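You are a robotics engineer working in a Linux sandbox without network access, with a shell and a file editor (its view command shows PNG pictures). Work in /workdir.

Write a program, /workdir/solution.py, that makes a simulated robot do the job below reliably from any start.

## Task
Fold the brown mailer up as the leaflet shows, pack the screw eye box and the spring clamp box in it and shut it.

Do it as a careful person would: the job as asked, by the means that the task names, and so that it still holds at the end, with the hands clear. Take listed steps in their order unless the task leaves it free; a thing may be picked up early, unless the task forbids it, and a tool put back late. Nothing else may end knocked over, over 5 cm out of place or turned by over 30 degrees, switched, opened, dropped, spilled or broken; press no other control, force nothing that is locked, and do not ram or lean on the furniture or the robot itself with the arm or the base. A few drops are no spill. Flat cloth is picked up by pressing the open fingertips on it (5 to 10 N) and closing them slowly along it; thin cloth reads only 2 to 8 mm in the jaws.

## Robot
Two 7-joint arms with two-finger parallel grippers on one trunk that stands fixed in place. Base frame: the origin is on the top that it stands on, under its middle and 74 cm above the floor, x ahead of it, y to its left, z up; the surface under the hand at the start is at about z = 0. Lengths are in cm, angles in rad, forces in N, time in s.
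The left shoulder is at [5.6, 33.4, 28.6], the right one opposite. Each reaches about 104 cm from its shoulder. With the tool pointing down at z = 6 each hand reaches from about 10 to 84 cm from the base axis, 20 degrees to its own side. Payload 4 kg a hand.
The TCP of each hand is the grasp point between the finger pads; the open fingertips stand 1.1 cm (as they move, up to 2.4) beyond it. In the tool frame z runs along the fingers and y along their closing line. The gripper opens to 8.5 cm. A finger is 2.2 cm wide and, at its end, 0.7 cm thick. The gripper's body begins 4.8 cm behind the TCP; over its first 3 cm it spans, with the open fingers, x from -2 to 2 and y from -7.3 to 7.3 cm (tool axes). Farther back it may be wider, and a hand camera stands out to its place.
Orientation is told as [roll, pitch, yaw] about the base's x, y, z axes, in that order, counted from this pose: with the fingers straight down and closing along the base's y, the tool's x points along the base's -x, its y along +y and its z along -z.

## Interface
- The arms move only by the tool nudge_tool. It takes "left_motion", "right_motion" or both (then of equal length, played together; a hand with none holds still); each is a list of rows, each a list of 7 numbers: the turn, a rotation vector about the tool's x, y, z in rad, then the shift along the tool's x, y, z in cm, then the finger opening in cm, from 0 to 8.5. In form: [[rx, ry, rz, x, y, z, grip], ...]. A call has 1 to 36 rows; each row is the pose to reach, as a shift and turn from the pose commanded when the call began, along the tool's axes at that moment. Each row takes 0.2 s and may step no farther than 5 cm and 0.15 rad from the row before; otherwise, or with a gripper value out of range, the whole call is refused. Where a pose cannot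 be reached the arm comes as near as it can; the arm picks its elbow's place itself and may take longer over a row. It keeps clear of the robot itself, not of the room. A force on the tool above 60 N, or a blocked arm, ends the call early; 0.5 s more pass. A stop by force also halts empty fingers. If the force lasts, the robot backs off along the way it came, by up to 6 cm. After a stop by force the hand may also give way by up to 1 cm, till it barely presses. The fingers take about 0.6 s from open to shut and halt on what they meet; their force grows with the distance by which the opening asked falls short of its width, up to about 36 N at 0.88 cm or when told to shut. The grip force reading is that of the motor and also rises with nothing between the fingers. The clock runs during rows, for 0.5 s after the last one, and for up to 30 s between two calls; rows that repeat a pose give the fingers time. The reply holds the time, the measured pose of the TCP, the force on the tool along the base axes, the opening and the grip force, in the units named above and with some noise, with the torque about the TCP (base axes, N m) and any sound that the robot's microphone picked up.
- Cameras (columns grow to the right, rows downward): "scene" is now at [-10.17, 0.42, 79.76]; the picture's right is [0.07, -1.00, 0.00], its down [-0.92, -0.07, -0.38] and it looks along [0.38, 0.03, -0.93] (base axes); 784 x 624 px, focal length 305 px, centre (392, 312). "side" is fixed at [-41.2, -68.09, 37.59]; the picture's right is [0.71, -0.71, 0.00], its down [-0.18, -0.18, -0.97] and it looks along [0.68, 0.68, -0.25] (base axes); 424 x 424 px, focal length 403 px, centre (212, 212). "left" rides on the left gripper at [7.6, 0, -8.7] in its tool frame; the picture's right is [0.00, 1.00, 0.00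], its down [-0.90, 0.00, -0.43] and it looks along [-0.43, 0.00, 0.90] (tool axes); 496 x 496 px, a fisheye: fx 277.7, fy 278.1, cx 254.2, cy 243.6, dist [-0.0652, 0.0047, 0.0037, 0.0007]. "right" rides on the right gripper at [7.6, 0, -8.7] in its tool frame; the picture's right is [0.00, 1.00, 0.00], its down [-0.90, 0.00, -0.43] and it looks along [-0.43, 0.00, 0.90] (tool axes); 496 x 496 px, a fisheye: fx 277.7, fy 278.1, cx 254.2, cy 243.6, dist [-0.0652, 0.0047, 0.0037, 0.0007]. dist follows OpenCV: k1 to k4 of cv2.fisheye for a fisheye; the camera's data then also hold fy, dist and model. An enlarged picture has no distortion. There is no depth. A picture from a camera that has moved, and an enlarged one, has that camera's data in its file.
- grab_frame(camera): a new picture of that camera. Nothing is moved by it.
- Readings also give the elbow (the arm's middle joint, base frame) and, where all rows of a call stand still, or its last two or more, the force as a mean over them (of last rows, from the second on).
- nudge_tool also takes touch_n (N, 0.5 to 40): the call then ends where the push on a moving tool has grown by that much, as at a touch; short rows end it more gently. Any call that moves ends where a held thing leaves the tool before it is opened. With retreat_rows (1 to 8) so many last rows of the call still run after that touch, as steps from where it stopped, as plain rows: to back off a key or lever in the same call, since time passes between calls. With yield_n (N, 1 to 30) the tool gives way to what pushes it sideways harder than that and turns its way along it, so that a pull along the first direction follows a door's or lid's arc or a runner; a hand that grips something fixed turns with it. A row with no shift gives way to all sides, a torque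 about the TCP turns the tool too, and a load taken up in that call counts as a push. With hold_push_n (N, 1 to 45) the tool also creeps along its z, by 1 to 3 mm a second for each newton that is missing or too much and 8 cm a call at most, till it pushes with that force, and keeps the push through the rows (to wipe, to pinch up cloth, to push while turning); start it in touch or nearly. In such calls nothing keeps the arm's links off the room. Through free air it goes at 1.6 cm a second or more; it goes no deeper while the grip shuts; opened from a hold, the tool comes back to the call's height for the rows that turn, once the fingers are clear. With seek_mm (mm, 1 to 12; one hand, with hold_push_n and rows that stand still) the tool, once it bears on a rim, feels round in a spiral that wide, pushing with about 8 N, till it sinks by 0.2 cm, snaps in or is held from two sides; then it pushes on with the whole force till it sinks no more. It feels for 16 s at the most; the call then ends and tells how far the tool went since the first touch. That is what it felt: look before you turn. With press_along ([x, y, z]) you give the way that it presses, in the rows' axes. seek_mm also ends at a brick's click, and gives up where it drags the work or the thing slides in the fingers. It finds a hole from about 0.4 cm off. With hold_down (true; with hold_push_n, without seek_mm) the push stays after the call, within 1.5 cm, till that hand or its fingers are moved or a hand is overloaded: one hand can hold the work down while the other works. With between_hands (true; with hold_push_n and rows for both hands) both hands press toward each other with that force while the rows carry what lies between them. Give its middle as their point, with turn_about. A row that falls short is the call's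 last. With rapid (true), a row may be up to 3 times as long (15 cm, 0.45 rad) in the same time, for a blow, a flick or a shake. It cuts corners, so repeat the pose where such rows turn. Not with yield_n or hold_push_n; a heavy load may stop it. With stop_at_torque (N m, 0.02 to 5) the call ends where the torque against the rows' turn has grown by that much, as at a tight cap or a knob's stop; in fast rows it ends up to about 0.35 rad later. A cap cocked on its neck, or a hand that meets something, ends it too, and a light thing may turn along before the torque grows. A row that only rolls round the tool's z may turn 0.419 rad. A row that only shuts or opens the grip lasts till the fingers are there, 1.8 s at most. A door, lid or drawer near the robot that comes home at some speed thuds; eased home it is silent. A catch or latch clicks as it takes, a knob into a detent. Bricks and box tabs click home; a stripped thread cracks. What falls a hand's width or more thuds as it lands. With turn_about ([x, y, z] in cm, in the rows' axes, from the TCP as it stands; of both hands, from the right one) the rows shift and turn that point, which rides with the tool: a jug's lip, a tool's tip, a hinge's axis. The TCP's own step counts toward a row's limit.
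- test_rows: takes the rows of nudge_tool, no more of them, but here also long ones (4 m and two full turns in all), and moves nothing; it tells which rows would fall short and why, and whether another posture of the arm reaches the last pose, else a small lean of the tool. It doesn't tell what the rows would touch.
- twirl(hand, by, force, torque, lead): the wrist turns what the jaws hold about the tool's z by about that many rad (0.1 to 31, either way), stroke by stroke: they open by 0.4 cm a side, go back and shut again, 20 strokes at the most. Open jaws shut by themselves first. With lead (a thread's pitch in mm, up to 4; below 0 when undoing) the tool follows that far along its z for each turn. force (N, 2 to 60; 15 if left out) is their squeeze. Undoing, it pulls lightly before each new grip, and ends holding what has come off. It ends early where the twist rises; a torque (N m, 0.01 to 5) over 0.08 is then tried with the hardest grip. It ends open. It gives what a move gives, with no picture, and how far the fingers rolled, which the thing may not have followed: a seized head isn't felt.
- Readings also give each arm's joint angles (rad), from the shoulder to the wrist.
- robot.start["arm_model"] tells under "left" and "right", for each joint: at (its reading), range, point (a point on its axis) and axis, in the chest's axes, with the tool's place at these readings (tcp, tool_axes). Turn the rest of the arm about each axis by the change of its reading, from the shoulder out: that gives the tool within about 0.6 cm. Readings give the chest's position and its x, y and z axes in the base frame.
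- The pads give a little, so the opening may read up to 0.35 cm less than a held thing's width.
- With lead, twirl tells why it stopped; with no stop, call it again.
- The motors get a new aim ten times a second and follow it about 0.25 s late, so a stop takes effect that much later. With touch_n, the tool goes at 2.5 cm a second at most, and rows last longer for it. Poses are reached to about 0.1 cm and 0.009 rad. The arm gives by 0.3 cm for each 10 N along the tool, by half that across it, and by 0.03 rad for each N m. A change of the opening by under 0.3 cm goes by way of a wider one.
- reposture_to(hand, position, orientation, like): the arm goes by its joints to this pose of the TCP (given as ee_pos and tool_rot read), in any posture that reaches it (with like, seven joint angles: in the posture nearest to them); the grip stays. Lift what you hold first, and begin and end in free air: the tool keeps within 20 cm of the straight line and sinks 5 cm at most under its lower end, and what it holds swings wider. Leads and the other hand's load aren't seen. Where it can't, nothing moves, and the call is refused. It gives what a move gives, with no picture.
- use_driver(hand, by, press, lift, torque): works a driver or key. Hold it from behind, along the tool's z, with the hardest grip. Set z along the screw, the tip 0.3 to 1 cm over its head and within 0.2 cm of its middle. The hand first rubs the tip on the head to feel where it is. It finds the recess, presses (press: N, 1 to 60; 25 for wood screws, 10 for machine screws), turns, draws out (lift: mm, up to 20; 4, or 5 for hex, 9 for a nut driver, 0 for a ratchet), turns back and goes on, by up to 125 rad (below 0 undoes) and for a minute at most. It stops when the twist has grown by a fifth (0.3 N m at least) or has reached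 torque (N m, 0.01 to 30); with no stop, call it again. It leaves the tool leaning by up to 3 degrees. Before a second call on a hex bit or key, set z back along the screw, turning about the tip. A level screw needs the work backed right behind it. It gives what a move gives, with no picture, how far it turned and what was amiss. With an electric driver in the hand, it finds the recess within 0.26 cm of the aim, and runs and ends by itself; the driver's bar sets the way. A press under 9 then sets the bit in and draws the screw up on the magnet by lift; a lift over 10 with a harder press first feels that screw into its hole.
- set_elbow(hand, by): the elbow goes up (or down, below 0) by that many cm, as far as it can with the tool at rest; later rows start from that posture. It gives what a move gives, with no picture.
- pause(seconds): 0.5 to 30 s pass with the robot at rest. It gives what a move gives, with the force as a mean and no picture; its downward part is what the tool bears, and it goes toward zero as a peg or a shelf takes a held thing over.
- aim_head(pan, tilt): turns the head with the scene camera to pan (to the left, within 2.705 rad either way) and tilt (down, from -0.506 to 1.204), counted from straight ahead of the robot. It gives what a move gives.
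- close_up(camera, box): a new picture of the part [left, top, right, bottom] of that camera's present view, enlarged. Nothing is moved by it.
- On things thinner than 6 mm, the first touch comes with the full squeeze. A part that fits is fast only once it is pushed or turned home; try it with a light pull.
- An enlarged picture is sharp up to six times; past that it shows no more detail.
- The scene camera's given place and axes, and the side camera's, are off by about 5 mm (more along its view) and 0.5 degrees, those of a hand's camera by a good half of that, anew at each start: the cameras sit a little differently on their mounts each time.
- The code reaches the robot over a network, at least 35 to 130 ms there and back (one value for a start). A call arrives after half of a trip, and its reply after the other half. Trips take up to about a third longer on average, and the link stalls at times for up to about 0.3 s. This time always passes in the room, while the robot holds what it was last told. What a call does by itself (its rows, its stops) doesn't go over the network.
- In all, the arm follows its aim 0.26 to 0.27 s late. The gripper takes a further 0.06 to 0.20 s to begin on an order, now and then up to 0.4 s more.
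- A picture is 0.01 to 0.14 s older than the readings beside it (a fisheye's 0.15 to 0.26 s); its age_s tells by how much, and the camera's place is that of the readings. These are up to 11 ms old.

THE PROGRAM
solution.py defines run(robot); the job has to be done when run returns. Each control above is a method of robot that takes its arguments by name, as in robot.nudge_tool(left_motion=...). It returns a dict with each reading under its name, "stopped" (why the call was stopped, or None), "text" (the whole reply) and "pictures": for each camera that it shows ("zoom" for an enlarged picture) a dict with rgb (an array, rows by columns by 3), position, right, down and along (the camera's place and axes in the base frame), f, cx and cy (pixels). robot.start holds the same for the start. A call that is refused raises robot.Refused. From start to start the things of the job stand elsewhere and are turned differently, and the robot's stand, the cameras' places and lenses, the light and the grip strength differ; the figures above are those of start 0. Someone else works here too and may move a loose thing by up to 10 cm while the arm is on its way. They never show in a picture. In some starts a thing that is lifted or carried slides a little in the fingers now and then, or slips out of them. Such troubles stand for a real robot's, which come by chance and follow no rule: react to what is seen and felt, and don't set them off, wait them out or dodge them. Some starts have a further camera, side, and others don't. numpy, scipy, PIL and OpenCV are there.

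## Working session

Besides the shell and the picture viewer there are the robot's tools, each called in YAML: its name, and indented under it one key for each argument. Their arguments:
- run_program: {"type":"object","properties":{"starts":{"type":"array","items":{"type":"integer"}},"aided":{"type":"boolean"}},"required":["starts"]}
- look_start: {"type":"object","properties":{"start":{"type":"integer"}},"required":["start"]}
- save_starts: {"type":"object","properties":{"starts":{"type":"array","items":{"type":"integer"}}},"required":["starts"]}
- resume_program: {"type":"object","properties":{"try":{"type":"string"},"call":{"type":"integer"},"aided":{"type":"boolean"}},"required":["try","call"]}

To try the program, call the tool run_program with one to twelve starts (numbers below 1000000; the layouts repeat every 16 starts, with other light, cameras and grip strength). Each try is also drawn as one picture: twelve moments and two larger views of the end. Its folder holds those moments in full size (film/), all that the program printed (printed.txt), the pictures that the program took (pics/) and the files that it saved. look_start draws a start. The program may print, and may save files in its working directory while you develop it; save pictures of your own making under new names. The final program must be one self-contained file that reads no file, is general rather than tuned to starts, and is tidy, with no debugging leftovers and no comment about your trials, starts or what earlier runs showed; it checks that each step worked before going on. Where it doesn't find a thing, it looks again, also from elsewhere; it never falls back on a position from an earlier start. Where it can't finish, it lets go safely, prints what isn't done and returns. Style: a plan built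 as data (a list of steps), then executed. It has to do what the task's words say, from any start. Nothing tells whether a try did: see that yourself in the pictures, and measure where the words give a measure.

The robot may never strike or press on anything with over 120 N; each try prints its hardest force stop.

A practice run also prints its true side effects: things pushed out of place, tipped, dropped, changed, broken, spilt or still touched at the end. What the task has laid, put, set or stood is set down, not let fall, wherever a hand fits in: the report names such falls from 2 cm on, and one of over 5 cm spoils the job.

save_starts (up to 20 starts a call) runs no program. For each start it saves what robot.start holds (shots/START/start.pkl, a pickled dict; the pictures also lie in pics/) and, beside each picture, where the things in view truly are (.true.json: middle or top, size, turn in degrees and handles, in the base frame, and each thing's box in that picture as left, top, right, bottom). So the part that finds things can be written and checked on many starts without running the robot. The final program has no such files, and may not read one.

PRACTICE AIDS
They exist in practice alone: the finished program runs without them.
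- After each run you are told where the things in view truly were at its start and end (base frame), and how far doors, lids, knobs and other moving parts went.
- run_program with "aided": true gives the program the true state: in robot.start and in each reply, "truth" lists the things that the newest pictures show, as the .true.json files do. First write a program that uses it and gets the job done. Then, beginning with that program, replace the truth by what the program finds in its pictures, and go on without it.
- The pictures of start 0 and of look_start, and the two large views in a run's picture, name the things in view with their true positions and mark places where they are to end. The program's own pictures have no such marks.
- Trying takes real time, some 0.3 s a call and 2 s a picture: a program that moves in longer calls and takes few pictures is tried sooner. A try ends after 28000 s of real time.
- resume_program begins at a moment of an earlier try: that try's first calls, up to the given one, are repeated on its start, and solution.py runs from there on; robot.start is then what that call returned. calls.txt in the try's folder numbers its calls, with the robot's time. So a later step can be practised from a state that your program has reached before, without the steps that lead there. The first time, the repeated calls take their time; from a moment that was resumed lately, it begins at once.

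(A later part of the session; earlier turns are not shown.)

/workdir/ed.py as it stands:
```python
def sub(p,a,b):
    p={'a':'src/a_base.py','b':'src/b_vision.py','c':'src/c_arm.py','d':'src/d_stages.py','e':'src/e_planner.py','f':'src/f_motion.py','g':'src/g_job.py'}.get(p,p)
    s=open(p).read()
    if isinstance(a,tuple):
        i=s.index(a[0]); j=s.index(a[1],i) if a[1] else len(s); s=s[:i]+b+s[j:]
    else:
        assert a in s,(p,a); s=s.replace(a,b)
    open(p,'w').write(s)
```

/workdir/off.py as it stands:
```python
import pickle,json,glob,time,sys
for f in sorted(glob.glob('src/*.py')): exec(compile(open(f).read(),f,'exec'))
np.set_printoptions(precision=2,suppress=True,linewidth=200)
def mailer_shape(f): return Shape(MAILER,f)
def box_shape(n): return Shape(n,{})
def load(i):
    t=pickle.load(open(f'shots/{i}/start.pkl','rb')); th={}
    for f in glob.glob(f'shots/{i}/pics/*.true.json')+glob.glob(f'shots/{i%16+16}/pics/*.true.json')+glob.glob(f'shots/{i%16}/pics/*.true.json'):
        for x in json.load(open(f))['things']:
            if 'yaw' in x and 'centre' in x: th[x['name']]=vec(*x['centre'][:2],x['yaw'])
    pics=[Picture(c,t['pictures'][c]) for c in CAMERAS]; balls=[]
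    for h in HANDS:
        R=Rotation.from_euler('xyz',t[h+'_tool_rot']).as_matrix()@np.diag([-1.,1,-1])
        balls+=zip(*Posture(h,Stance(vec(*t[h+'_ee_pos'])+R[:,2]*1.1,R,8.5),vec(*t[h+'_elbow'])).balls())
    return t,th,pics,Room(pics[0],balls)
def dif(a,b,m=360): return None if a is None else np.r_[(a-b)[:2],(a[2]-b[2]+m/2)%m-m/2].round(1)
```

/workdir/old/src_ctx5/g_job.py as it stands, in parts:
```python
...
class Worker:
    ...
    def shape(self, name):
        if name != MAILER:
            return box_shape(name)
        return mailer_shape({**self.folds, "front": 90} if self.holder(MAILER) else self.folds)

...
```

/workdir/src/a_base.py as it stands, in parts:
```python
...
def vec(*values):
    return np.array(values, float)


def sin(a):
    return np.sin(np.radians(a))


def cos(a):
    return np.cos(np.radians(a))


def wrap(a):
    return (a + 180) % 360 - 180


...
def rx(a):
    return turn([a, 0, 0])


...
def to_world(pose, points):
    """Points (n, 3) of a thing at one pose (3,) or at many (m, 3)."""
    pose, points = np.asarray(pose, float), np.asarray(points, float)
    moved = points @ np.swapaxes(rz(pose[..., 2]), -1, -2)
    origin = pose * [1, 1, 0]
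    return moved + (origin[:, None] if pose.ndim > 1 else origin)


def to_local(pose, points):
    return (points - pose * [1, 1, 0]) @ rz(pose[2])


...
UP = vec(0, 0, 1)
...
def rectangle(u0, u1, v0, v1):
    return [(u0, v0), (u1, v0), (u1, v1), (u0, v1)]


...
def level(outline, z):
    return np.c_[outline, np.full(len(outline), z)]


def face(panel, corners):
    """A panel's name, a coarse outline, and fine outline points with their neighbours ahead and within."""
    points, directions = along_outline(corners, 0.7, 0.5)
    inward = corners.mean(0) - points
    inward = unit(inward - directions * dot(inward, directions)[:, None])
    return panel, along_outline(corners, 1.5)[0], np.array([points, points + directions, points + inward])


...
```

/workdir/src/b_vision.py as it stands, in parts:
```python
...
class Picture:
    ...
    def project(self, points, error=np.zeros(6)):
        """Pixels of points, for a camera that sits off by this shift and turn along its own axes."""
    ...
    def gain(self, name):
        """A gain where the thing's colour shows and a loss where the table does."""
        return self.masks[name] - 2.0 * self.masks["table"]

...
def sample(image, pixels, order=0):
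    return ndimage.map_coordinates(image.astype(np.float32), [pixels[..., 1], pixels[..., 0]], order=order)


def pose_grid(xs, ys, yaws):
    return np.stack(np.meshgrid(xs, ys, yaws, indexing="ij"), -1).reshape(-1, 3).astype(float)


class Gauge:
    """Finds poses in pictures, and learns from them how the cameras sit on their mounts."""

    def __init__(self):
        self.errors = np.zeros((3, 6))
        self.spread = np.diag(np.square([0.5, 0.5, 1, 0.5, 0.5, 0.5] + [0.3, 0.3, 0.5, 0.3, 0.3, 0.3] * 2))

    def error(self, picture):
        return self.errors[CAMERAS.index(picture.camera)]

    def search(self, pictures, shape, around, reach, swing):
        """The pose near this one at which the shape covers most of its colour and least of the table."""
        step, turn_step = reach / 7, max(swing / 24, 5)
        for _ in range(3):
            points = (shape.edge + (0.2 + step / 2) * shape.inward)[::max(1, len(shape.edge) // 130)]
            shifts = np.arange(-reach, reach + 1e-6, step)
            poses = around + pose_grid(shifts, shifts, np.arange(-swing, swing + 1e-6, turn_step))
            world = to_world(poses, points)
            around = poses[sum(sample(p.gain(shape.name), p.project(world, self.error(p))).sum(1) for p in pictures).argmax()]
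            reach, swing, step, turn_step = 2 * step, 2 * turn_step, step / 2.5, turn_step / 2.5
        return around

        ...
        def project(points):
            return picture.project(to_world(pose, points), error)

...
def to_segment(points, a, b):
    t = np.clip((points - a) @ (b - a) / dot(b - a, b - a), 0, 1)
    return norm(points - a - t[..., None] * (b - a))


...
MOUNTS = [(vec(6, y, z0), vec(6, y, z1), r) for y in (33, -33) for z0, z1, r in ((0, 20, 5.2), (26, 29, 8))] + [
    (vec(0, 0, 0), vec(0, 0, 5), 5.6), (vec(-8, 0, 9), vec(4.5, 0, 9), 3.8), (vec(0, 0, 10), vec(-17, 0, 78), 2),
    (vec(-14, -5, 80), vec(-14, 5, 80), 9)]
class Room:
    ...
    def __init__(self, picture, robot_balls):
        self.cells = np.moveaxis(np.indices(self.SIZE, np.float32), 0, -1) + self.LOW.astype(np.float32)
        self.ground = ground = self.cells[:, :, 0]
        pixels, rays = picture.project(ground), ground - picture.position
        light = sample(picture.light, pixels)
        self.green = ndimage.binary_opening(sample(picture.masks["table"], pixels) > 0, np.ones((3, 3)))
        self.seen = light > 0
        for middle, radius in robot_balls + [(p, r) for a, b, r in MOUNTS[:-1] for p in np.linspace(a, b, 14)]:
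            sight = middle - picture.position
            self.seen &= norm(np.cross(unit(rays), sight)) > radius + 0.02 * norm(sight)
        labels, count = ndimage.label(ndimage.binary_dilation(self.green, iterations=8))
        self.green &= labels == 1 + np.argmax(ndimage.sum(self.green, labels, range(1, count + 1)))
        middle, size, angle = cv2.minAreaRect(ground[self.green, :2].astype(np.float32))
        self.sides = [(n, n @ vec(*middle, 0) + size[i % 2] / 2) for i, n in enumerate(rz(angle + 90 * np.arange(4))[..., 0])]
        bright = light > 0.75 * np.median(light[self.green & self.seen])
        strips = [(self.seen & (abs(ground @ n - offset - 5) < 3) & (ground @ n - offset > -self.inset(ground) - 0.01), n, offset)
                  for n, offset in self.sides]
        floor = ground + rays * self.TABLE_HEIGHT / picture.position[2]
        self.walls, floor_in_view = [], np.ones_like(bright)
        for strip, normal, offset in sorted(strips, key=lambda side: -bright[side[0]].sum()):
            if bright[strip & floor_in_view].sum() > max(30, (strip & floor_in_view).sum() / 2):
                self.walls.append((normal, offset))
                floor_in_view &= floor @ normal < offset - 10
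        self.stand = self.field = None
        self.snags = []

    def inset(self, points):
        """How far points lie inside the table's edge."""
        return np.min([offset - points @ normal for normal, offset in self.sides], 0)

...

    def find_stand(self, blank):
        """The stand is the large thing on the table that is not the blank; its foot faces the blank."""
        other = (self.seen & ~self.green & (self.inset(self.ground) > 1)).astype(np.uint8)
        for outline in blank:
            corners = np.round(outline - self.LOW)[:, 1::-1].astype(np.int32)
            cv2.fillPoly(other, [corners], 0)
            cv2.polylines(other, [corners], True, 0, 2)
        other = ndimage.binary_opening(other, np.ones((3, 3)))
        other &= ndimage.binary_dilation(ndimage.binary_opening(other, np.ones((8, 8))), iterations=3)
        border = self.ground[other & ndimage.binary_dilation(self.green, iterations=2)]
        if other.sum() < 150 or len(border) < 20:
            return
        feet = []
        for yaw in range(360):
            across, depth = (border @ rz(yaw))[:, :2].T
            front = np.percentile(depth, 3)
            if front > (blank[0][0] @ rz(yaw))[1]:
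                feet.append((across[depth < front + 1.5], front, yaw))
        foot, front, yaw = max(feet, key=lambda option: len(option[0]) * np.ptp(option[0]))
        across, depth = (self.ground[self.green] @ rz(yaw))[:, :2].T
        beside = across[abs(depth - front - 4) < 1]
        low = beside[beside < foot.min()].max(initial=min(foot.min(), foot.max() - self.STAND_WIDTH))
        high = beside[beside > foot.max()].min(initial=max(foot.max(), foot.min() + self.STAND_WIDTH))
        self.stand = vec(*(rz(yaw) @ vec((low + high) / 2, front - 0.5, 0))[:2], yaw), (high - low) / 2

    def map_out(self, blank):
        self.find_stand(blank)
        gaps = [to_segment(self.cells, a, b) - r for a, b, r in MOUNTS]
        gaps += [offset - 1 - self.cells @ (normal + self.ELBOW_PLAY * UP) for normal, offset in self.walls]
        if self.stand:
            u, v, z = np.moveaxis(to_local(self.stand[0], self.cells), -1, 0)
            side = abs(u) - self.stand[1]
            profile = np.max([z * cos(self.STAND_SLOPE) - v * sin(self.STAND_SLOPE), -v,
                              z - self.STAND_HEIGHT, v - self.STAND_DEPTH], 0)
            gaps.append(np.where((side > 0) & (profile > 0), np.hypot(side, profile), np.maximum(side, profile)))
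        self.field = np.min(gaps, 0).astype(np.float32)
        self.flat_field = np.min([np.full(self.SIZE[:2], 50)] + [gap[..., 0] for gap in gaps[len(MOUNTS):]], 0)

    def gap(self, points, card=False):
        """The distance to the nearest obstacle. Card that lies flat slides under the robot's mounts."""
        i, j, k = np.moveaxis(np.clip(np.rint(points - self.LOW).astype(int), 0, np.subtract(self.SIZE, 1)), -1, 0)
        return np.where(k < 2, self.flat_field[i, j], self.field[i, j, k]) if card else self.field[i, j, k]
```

View /workdir/shots/89/pics/000_scene.png

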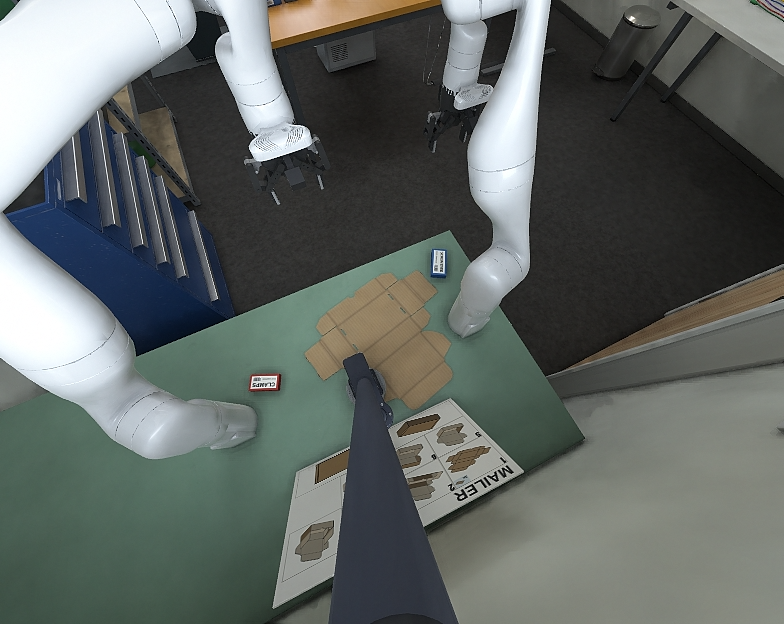

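```bash
cd /workdir && python3 x4.py $(ls shots | sort -n) | sort -n | sed 's/sides.* S / /; s/array//' > /tmp/old_stand.txt; python3 - <<'E'
from ed import sub
sub('b', "self.cells = np.moveaxis(np.indices(self.SIZE, np.float32), 0, -1) + self.LOW.astype(np.float32)\n        self.ground = ground = self.cells[:, :, 0]\n",
 "self.eye = picture.position\n        self.ground = ground = np.moveaxis(np.indices((*self.SIZE[:2], 1))[..., 0], 0, -1) + self.LOW\n")
sub('b', ('    def find_stand(', '    def gap(self'), '''    def find_stand(self, blank):
        """The leaflet is the large thing on the table that is not the blank. Gives the pose of its foot, if it is there."""
        other = (self.seen & ~self.green & (self.inset(self.ground) > 1)).astype(np.uint8)
        for outline in blank:
            cv2.fillPoly(other, [np.round(outline - self.LOW)[:, 1::-1].astype(np.int32)], 0)
        other &= ndimage.binary_dilation(ndimage.binary_opening(other, np.ones((8, 8))), iterations=3)
        if other.sum() < 150:
            return None
        corners = level(rectangle(-self.STAND_WIDTH / 2, self.STAND_WIDTH / 2, 0, self.STAND_HEIGHT / sin(self.STAND_SLOPE)), 0)
        edge, _, within = face("table", corners @ rx(-self.STAND_SLOPE))[2][:, ::3]
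        contrast = ndimage.gaussian_filter(other - 1.0 * self.green, 0.7)

        def score(poses, depths):
            rays = to_world(poses, np.vstack([edge + depth * (within - edge) for depth in depths])) - self.eye
            return sample(contrast, (self.eye - rays * self.eye[2] / rays[..., 2:] - self.LOW)[..., 1::-1], 1)

        pose = self.ground[other > 0].mean(0)
        for reach, swing, depths in ((30, 180, vec(2, 6)), (6, 15, vec(1, 3)), (1.5, 4, vec(0.6))):
            shifts = np.linspace(-reach, reach, 21)
            poses = pose + pose_grid(shifts, shifts, np.linspace(-swing, swing, 37))
            pose = poses[in_batches(lambda some: np.minimum(3 * score(some, depths), 1).sum(1)
                                    - score(some, -depths).sum(1), poses).argmax()]
        return pose

    def map_out(self, blank):
        self.stand = self.find_stand(blank)
        self.field = np.stack([np.min(self.mount_gaps(points) + self.furniture_gaps(points), 0).astype(np.float32)
                               for points in (self.ground + z * UP for z in range(self.SIZE[2]))], -1)
        self.flat_field = np.min(self.furniture_gaps(self.ground), 0)

    @staticmethod
    def mount_gaps(points):
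        return [to_segment(points, a, b) - radius for a, b, radius in MOUNTS]

    def furniture_gaps(self, points):
        gaps = [np.full(points.shape[:-1], 50)]
        gaps += [offset - 1 - points @ (normal + self.ELBOW_PLAY * UP) for normal, offset in self.walls]
        if self.stand is not None:
            u, v, z = np.moveaxis(to_local(self.stand, points), -1, 0)
            side = abs(u) - self.STAND_WIDTH / 2
            profile = np.max([z * cos(self.STAND_SLOPE) - v * sin(self.STAND_SLOPE), -v,
                              z - self.STAND_HEIGHT, v - self.STAND_DEPTH], 0)
            gaps.append(np.where((side > 0) & (profile > 0), np.hypot(side, profile), np.maximum(side, profile)) - 0.5)
        return gaps

''')
sub('b', '''class Gauge:''', '''def in_batches(function, items, size=1000):
    return np.concatenate([function(items[i:i + size]) for i in range(0, max(len(items), 1), size)])


class Gauge:''')
sub('b', ('            world = to_world(poses, points)\n', '            reach, swing, step'), '''            around = poses[in_batches(score, poses).argmax()]
''')
sub('b', '''        step, turn_step = reach / 7''', '''        def score(some):
            world = to_world(some, points)
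            return sum(sample(gain, p.project(world, self.error(p))).sum(1) for p, gain in zip(pictures, gains))

        gains = [p.gain(shape.name) for p in pictures]
        step, turn_step = reach / 7''')
E
cat > x4.py <<'E'
exec(open('off.py').read())
for i in map(int,sys.argv[1:]):
    t,th,pics,room=load(i); sh=mailer_shape({}); S=room.find_stand([to_world(th['brown mailer'],o) for o in sh.outlines])
    L=th.get('leaflet')
    print(i%16,i,None if S is None else np.r_[S[:2],S[2]%360].round(),'' if L is None or S is None else np.r_[(to_local(L,S*[1,1,0])+[0,9.65,0])[:2],wrap(S[2]-L[2])].round(1))
E
python3 x4.py $(ls shots | sort -n) | sort -n > /tmp/new_stand.txt; paste /tmp/new_stand.txt <(cut -d'(' -f2- /tmp/old_stand.txt | cut -c1-32)
```

```text
0 0 [ 42.   8. 272.] [-0.8 -0.4 -0.2]	([ 41.,   8., 270.]), 21) [ 42. 
0 16 [ 43.   7. 272.] [ 0.3  0.7 -0.1]	([ 41.,  11., 265.]), 20) [ 42. 
1 1 [ -5. -29.  85.] 	([ -5., -32.,  84.]), 23) None
1 17 [ -6. -30.  84.] 	([ -5., -32.,  84.]), 22) None
1 81 [ -8. -30.  86.] 	([ -6., -32.,  85.]), 22) None
2 18 [-8.  0. 91.] 	([-8.,  2., 92.]), 22) None
2 2 [-9.  2. 93.] 	([-8.,  2., 92.]), 22) None
3 19 [ 55.  26. 234.] [ 0.7  0.6 -0.1]	([ 56.,  27., 234.]), 21) [ 55. 
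3 3 [ 56.  27. 234.] [-0.7  0.5 -0.1]	([ 56.,  28., 233.]), 21) [ 55. 
4 20 [ 35.   1. 260.] [-0.3 -0.9  0.4]	([ 34.,   1., 260.]), 21) [ 36. 
4 4 [ 35.  -0. 264.] [ 0.5 -0.   3.5]	([ 36.,   0., 262.]), 21) [ 36. 
5 21 [ 52.  19. 225.] [0.7 0.6 0.7]	([ 53.,  20., 225.]), 22) [ 52. 
5 5 [ 51.  17. 222.] [ 2.5  0.9 -1.9]	([ 51.,  19., 225.]), 21) [ 52. 
6 102 [-11.   4.  96.] 	([-10.,   4.,  96.]), 22) None
6 118 [-12.   2.  92.] 	([-10.,   3.,  96.]), 21) None
6 134 [-11.   3.  94.] 	([-10.,   3.,  96.]), 21) None
6 22 [-11.   1.  93.] 	([-10.,   2.,  96.]), 21) None
6 6 [-13.   2.  92.] 	([-13.,   1.,  88.]), 21) None
7 23 [ -4. -32.  93.] 	([ -1., -34.,  92.]), 22) None
7 7 [ -2. -32.  93.] 	([ -1., -34.,  93.]), 22) None
7 87 [-21. -33. 272.] 	([ -1., -35.,  92.]), 22) None
8 104 [ -9. -21.  99.] 	([ -8., -23., 100.]), 22) None
8 120 [ -9. -20. 101.] 	([ -9., -22., 101.]), 23) None
8 136 [ -9. -20. 101.] 	([ -8., -22., 101.]), 23) None
8 24 [-10. -19. 101.] 	([ -9., -21., 101.]), 23) None
8 8 [ -9. -20. 100.] 	([ -8., -23., 100.]), 22) None
9 105 [-12.   2.  87.] 	([-12.,   2.,  88.]), 22) None
9 121 [-11.   2.  86.] 	([-10.,   2.,  88.]), 22) None
9 137 [-11.   3.  90.] 	([-10.,   3.,  90.]), 22) None
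9 153 [-12.   3.  89.] 	([-12.,   3.,  90.]), 22) None
9 169 [-11.   1.  87.] 	([-11.,   0.,  88.]), 22) None
9 185 [-11.   2.  88.] 	([-11.,   2.,  88.]), 22) None
9 201 [-11.   2.  88.] 	([-11.,   2.,  88.]), 22) None
9 25 [-11.   3.  88.] 	([-11.,   3.,  89.]), 22) None
9 89 [-12.   2.  90.] 	([-20., -23.,  19.]), 31) None
9 9 [-10.   2.  88.] 	([-10.,   2.,  88.]), 22) None
10 10 [ 49.  18. 217.] [-1.6  1.  -0.4]	([ 49.,  19., 216.]), 21) [ 47. 
10 26 [ 47.  18. 217.] [ 0.2 -0.1 -0.2]	([ 47.,  19., 217.]), 21) [ 47. 
11 107 [-11. -10.  94.] 	([ -8., -11.,  93.]), 22) None
11 11 [-9. -9. 95.] 	([ -7., -12.,  90.]), 22) None
11 27 [-10. -10.  94.] 	([ -7., -12.,  93.]), 22) None
12 12 [ 40.   3. 263.] [-0.9 -0.4 -0.6]	([ 39.,   4., 264.]), 21) [ 40. 
12 28 [ 40.   3. 265.] [-0.3  0.1  1.2]	([ 40.,   3., 265.]), 21) [ 40. 
13 109 [ -9. -15.  83.] 	([ -8., -17.,  87.]), 23) None
13 125 [ -9. -15.  83.] 	([ -9., -17.,  86.]), 23) None
13 13 [ -8. -14.  85.] 	([ -8., -17.,  85.]), 23) None
13 141 [ -9. -14.  85.] 	([ -8., -17.,  87.]), 23) None
13 29 [ -9. -12.  87.] 	([ -8., -16.,  87.]), 23) None
14 14 [-11.   1.  87.] 	([-10.,   2.,  88.]), 21) None
14 30 [-11.   1.  87.] 	([-10.,   1.,  88.]), 22) None
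15 15 [ 36.  -3. 266.] [-0.5  0.4  0.8]	([ 36.,  -3., 265.]), 22) [ 36. 
15 31 [ 35.  -3. 265.] [-0.7 -0.7 -0.3]	([ 35.,  -3., 264.]), 21) [ 36. 
```

```bash
cd /workdir && ls && wc -l src/*.py && cat src/b_vision.py
```

```text
__pycache__
close050.py
dev.py
dr
dry.py
e1.py
ed.py
fin.py
geo.py
gg.py
js.py
last
lf.py
lg
lib.py
ln
looks.py
mem.py
mk
off.py
old
pics
qq.py
rect0.py
rp.py
runs
shots
sm
solution.py
src
st.py
start0
t1.py
t2.py
t3.py
t4.py
t5.py
t6.py
tops.py
v
vv
vw.py
x1.py
x2.py
x3.py
x4.py
  187 src/a_base.py
  299 src/b_vision.py
   99 src/c_arm.py
  409 src/d_stages.py
  273 src/e_planner.py
  218 src/f_motion.py
  347 src/g_job.py
 1832 total


# ---------------------------------------------------------------- seeing

CAMERAS = ("scene", "left", "right")


class Picture:
    def __init__(self, camera, data):
        self.camera, self.data = camera, data
        self.position = np.array(data["position"], float)
        self.axes = np.array([data["right"], data["down"], data["along"]], float)
        rgb = cv2.GaussianBlur(np.asarray(data["rgb"], np.float32), (0, 0), 1.0) + 6
        self.light = rgb.mean(2)
        self.tint = np.log(rgb[..., [0, 2]] / rgb[..., [1]])
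        green = (self.tint.sum(2) < -0.2) & (self.tint[..., 0] < -0.05) & (self.light > 50)
        table_tint, table_light = (-0.2, -0.11), 70
        if green.sum() > 500:
            table_tint, table_light = np.median(self.tint[green], 0), np.median(self.light[green])
        red, blue = np.moveaxis(self.tint - table_tint, 2, 0)
        self.masks = {
            "table": (abs(red + blue) < 0.12) & (abs(red - blue) < 0.27) & (red < 0.16) & (self.light > 0.42 * table_light),
            MAILER: (red - blue > 0.3) & (red > 0.2) & (red < 0.7) & (red + blue < 0.36) & (self.light > 30),
            "screw eye box": (blue > 0.38) & (blue - red > 0.42) & (self.light > 25),
            "spring clamp box": (red > 0.62) & (red + blue > 0.62) & (self.light > 25),
        }

    def project(self, points, error=np.zeros(6)):
        """Pixels of points, for a camera that sits off by this shift and turn along its own axes."""
        data = self.data
        seen = ((points - self.position) @ self.axes.T - error[:3]) @ turn(error[3:])
        flat = seen[..., :2] / np.maximum(seen[..., 2:], 1e-3)
        if data.get("model") == "fisheye":
            angle = np.arctan(norm(flat))
            flat = unit(flat) * (angle * np.polyval([*data["dist"][::-1], 1], angle ** 2))[..., None]
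        return np.clip(flat * [data["f"], data.get("fy", data["f"])] + [data["cx"], data["cy"]], -9000, 9000)

    def on_plane(self, pixel, z):
        data = self.data
        flat = (pixel - vec(data["cx"], data["cy"])) / data["f"]
        if data.get("model") == "fisheye":
            angles = np.linspace(0, 1.5, 100)
            radii = angles * np.polyval([*data["dist"][::-1], 1], angles ** 2)
            flat = unit(flat) * np.tan(np.interp(norm(flat), radii, angles))
        ray = vec(*flat, 1) @ self.axes
        return self.position + ray * (z - self.position[2]) / min(ray[2], -1e-3)

    def gain(self, name):
        """A gain where the thing's colour shows and a loss where the table does."""
        return self.masks[name] - 2.0 * self.masks["table"]

    def silhouette(self, outlines, pose, error, zoom=1):
        drawn = np.zeros(np.multiply(self.light.shape, zoom), np.uint8)
        for outline in outlines:
            cv2.fillPoly(drawn, [np.rint(self.project(to_world(pose, outline), error) * zoom).astype(np.int32)], 1)
        return drawn

    def scale(self, points):
        return self.data["f"] / norm(points - self.position)


def sample(image, pixels, order=0):
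    return ndimage.map_coordinates(image.astype(np.float32), [pixels[..., 1], pixels[..., 0]], order=order)


def pose_grid(xs, ys, yaws):
    return np.stack(np.meshgrid(xs, ys, yaws, indexing="ij"), -1).reshape(-1, 3).astype(float)


def in_batches(function, items, size=1000):
    return np.concatenate([function(items[i:i + size]) for i in range(0, max(len(items), 1), size)])


class Gauge:
    """Finds poses in pictures, and learns from them how the cameras sit on their mounts."""

    def __init__(self):
        self.errors = np.zeros((3, 6))
        self.spread = np.diag(np.square([0.5, 0.5, 1, 0.5, 0.5, 0.5] + [0.3, 0.3, 0.5, 0.3, 0.3, 0.3] * 2))

    def error(self, picture):
        return self.errors[CAMERAS.index(picture.camera)]

    def search(self, pictures, shape, around, reach, swing):
        """The pose near this one at which the shape covers most of its colour and least of the table."""
        def score(some):
            world = to_world(some, points)
            return sum(sample(gain, p.project(world, self.error(p))).sum(1) for p, gain in zip(pictures, gains))

        gains = [p.gain(shape.name) for p in pictures]
        step, turn_step = reach / 7, max(swing / 24, 5)
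        for _ in range(3):
            points = (shape.edge + (0.2 + step / 2) * shape.inward)[::max(1, len(shape.edge) // 130)]
            shifts = np.arange(-reach, reach + 1e-6, step)
            poses = around + pose_grid(shifts, shifts, np.arange(-swing, swing + 1e-6, turn_step))
            around = poses[in_batches(score, poses).argmax()]
            reach, swing, step, turn_step = 2 * step, 2 * turn_step, step / 2.5, turn_step / 2.5
        return around

    def edges(self, picture, error, shape, pose, reach):
        """Outline points that meet the table in the picture: index, outward normal and pixel found."""
        def project(points):
            return picture.project(to_world(pose, points), error)

        pixels = project(shape.edge)
        normal = unit(project(shape.edge + 0.1 * shape.tangent) - pixels)[:, ::-1] * [1, -1]
        normal *= np.sign(dot(normal, pixels - project(shape.edge + 0.1 * shape.inward)))[:, None]
        scale = picture.scale(to_world(pose, shape.edge))[:, None]
        drawn = picture.silhouette(shape.outlines, pose, error, zoom=3)
        keep = (pixels > 4).all(1) & (pixels < np.subtract(picture.light.shape[::-1], 5)).all(1)
        for gap in (0.6, 0.3 * scale, 0.6 * scale, scale):
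            keep &= sample(drawn, (pixels + normal * gap) * 3) == 0
        pixels, normal, scale = pixels[keep], normal[keep], scale[keep]
        blur = np.maximum(2.5, 0.25 * scale)
        count = int(4 * reach * np.median(scale / blur)) + 5 if keep.any() else 5
        rays = pixels[:, None] + (np.arange(-count, count + 1) * blur / 4)[..., None] * normal[:, None]
        tint = np.stack([sample(picture.tint[..., i], rays, 1) for i in (0, 1)], -1)
        ground = picture.masks["table"] | (picture.masks[MAILER] & (shape.name in BOXES))
        meets = sample(picture.masks[shape.name], rays)[:, :-8] * sample(ground, rays)[:, 8:]
        change = meets * norm(tint[:, 2:-6] - tint[:, 6:-2])
        weight = change ** 2 * (abs(np.arange(change.shape[1]) - change.argmax(1)[:, None]) <= 3)
        found = weight.sum(1) > 0
        seen = (weight[..., None] * rays[:, 4:-4]).sum(1)[found] / weight.sum(1)[found, None]
        return np.flatnonzero(keep)[found], (normal / scale)[found], seen

    def fit(self, pictures, shape, guess):
        """Fits the outline. Gives the pose and the bent shape, or None where the pictures do not bear them out."""
        creases = CREASES if shape.name == MAILER and shape.folds else []
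        angles = [shape.folds.get(crease, 0) for crease in creases]
        prior = np.r_[self.errors.ravel(), guess, angles]
        trust = np.diag(np.r_[np.zeros(18), 1, 1, 0.1, np.where(np.isin(angles, (0, 90)), 0.3, 0.015)])
        trust[:18, :18] = np.linalg.inv(self.spread + np.eye(18) * 0.2 ** 2 * (shape.name in BOXES))
        slots = [slice(6 * CAMERAS.index(p.camera), 6 * CAMERAS.index(p.camera) + 6) for p in pictures]
        state = prior.copy()
        for reach in (2.2, 1.6, 1.0, 0.6, 0.5)[not creases:]:
            found = [self.edges(p, state[slot], shape, state[18:21], reach) for p, slot in zip(pictures, slots)]
            swings = np.reshape([shape.bent({crease: angle + 1}).edge - shape.edge for crease, angle in zip(creases, angles)],
                                (-1, *shape.edge.shape))

            def misses(x):
                points = to_world(x[18:21], shape.edge + np.tensordot(x[21:] - angles, swings, 1))
                return np.concatenate([dot(p.project(points[index], x[slot]) - seen, normal)
                                       for p, slot, (index, normal, seen) in zip(pictures, slots, found)])

            slopes = (np.array([misses(state + 0.01 * e) for e in np.eye(len(state))]) - misses(state)).T / 0.01
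            for _ in range(4):
                miss = misses(state)
                weighted = slopes.T * 25 / (1 + (miss / (0.25 * reach)) ** 2) ** 2
                total = trust + weighted @ slopes
                state = state - np.linalg.solve(total, trust @ (state - prior) + weighted @ miss)
            angles = state[21:]
            shape = shape.bent(dict(zip(creases, angles)))
        pose, bare = state[18:21], 0
        for picture, slot in zip(pictures, slots):
            inset = max(0.5, 3 / picture.scale(pose * [1, 1, 0]))
            inside = picture.project(to_world(pose, shape.edge + inset * shape.inward), state[slot])
            core = cv2.erode(picture.silhouette(shape.outlines, pose, state[slot]), np.ones((5, 5)))
            bare = max(bare, sample(core * picture.masks["table"], inside).mean())
        pixel_sizes = np.concatenate([norm(normal) for _, normal, _ in found])
        hits = (abs(miss) < np.maximum(0.15, 0.8 * pixel_sizes)).sum()
        self.quality = hits, len(miss), bare
        if hits < max(18, (0.5 + 3.5 * bare) * len(miss)):
            return None
        if shape.name == MAILER:
            self.errors = state[:18].reshape(3, 6)
            self.spread = np.linalg.inv(total)[:18, :18] + np.eye(18) * 0.01 ** 2
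        return pose, shape

    def swing(self, pictures, shape, pose, creases):
        """Turns these creases, one by one, to where the shape covers clearly more card and less table."""
        def area(bent):
            return sum(gain[p.silhouette(bent.outlines[::2], pose, self.error(p)) > 0].sum() for p, gain in zip(pictures, gains))

        gains = [p.gain(MAILER) / p.scale(pose * [1, 1, 0]) ** 2 for p in pictures]
        for crease in creases:
            options = [(shape.bent({crease: shape.folds.get(crease, 0) + by}), by) for by in range(-96, 97, 12)]
            shape = max(options, key=lambda option: area(option[0]) - 0.1 * abs(option[1]) - 4 * bool(option[1]))[0]
        return shape

    def find(self, pictures, shape, room, area):
        """Looks for the shape wherever a patch of its colour, of about this area in cm2, lies on the table."""
        patches = []
        for picture in pictures:
            mask = cv2.morphologyEx(picture.masks[shape.name].astype(np.uint8), cv2.MORPH_CLOSE, np.ones((5, 5)))
            _, _, stats, middles = cv2.connectedComponentsWithStats(mask)
            for size, middle in zip(stats[1:, cv2.CC_STAT_AREA], middles[1:]):
                place = picture.on_plane(middle, 0.5)
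                share = size / picture.scale(place) ** 2 / area
                if 0.1 < share < 4 and room.inset(place) > -2:
                    patches.append((size, *place[:2]))
        for _, x, y in sorted(patches, reverse=True)[:4]:
            guess = self.search(pictures, shape, vec(x, y, 0), 0.55 * area ** 0.5, 180)
            found = self.fit(pictures, shape, guess)
            if found:
                return found
        return None


def to_segment(points, a, b):
    t = np.clip((points - a) @ (b - a) / dot(b - a, b - a), 0, 1)
    return norm(points - a - t[..., None] * (b - a))


# The robot's own fixed parts, as capsules: two arm bases and the camera pole with its foot.
MOUNTS = [(vec(6, y, z0), vec(6, y, z1), r) for y in (33, -33) for z0, z1, r in ((0, 20, 5.2), (26, 29, 8))] + [
    (vec(0, 0, 0), vec(0, 0, 5), 5.6), (vec(-8, 0, 9), vec(4.5, 0, 9), 3.8), (vec(0, 0, 10), vec(-17, 0, 78), 2),
    (vec(-14, -5, 80), vec(-14, 5, 80), 9)]


class Room:
    """The table, the walls by it and the leaflet stand, from the scene camera's picture."""
    LOW, SIZE = vec(-40, -100, 0), (150, 200, 85)
    TABLE_HEIGHT = 74
    STAND_WIDTH, STAND_DEPTH, STAND_HEIGHT, STAND_SLOPE = 42, 20, 27, 64
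    ELBOW_PLAY = 0.12  # The elbows stray, so a wall's margin grows with the height.

    def __init__(self, picture, robot_balls):
        self.eye = picture.position
        self.ground = ground = np.moveaxis(np.indices((*self.SIZE[:2], 1))[..., 0], 0, -1) + self.LOW
        pixels, rays = picture.project(ground), ground - picture.position
        light = sample(picture.light, pixels)
        self.green = ndimage.binary_opening(sample(picture.masks["table"], pixels) > 0, np.ones((3, 3)))
        self.seen = light > 0
        for middle, radius in robot_balls + [(p, r) for a, b, r in MOUNTS[:-1] for p in np.linspace(a, b, 14)]:
            sight = middle - picture.position
            self.seen &= norm(np.cross(unit(rays), sight)) > radius + 0.02 * norm(sight)
        labels, count = ndimage.label(ndimage.binary_dilation(self.green, iterations=8))
        self.green &= labels == 1 + np.argmax(ndimage.sum(self.green, labels, range(1, count + 1)))
        middle, size, angle = cv2.minAreaRect(ground[self.green, :2].astype(np.float32))
        self.sides = [(n, n @ vec(*middle, 0) + size[i % 2] / 2) for i, n in enumerate(rz(angle + 90 * np.arange(4))[..., 0])]
        bright = light > 0.75 * np.median(light[self.green & self.seen])
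        strips = [(self.seen & (abs(ground @ n - offset - 5) < 3) & (ground @ n - offset > -self.inset(ground) - 0.01), n, offset)
                  for n, offset in self.sides]
        floor = ground + rays * self.TABLE_HEIGHT / picture.position[2]
        self.walls, floor_in_view = [], np.ones_like(bright)
        for strip, normal, offset in sorted(strips, key=lambda side: -bright[side[0]].sum()):
            if bright[strip & floor_in_view].sum() > max(30, (strip & floor_in_view).sum() / 2):
                self.walls.append((normal, offset))
                floor_in_view &= floor @ normal < offset - 10
        self.stand = self.field = None
        self.snags = []

    def inset(self, points):
        """How far points lie inside the table's edge."""
        return np.min([offset - points @ normal for normal, offset in self.sides], 0)

    def wall_gap(self, point):
        return min((offset - point @ normal for normal, offset in self.walls), default=99)

    def find_stand(self, blank):
        """The leaflet is the large thing on the table that is not the blank. Gives the pose of its foot, if it is there."""
        other = (self.seen & ~self.green & (self.inset(self.ground) > 1)).astype(np.uint8)
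        for outline in blank:
            cv2.fillPoly(other, [np.round(outline - self.LOW)[:, 1::-1].astype(np.int32)], 0)
        other &= ndimage.binary_dilation(ndimage.binary_opening(other, np.ones((8, 8))), iterations=3)
        if other.sum() < 150:
            return None
        corners = level(rectangle(-self.STAND_WIDTH / 2, self.STAND_WIDTH / 2, 0, self.STAND_HEIGHT / sin(self.STAND_SLOPE)), 0)
        edge, _, within = face("table", corners @ rx(-self.STAND_SLOPE))[2][:, ::3]
        contrast = ndimage.gaussian_filter(other - 1.0 * self.green, 0.7)

        def score(poses, depths):
            rays = to_world(poses, np.vstack([edge + depth * (within - edge) for depth in depths])) - self.eye
            return sample(contrast, (self.eye - rays * self.eye[2] / rays[..., 2:] - self.LOW)[..., 1::-1], 1)

        pose = self.ground[other > 0].mean(0)
        for reach, swing, depths in ((30, 180, vec(2, 6)), (6, 15, vec(1, 3)), (1.5, 4, vec(0.6))):
            shifts = np.linspace(-reach, reach, 21)
            poses = pose + pose_grid(shifts, shifts, np.linspace(-swing, swing, 37))
            pose = poses[in_batches(lambda some: np.minimum(3 * score(some, depths), 1).sum(1)
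                                    - score(some, -depths).sum(1), poses).argmax()]
        return pose

    def map_out(self, blank):
        self.stand = self.find_stand(blank)
        self.field = np.stack([np.min(self.mount_gaps(points) + self.furniture_gaps(points), 0).astype(np.float32)
                               for points in (self.ground + z * UP for z in range(self.SIZE[2]))], -1)
        self.flat_field = np.min(self.furniture_gaps(self.ground), 0)

    @staticmethod
    def mount_gaps(points):
        return [to_segment(points, a, b) - radius for a, b, radius in MOUNTS]

    def furniture_gaps(self, points):
        gaps = [np.full(points.shape[:-1], 50)]
        gaps += [offset - 1 - points @ (normal + self.ELBOW_PLAY * UP) for normal, offset in self.walls]
        if self.stand is not None:
            u, v, z = np.moveaxis(to_local(self.stand, points), -1, 0)
            side = abs(u) - self.STAND_WIDTH / 2
            profile = np.max([z * cos(self.STAND_SLOPE) - v * sin(self.STAND_SLOPE), -v,
                              z - self.STAND_HEIGHT, v - self.STAND_DEPTH], 0)
            gaps.append(np.where((side > 0) & (profile > 0), np.hypot(side, profile), np.maximum(side, profile)) - 0.5)
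        return gaps

    def gap(self, points, card=False):
        """The distance to the nearest obstacle. Card that lies flat slides under the robot's mounts."""
        i, j, k = np.moveaxis(np.clip(np.rint(points - self.LOW).astype(int), 0, np.subtract(self.SIZE, 1)), -1, 0)
        return np.where(k < 2, self.flat_field[i, j], self.field[i, j, k]) if card else self.field[i, j, k]
```

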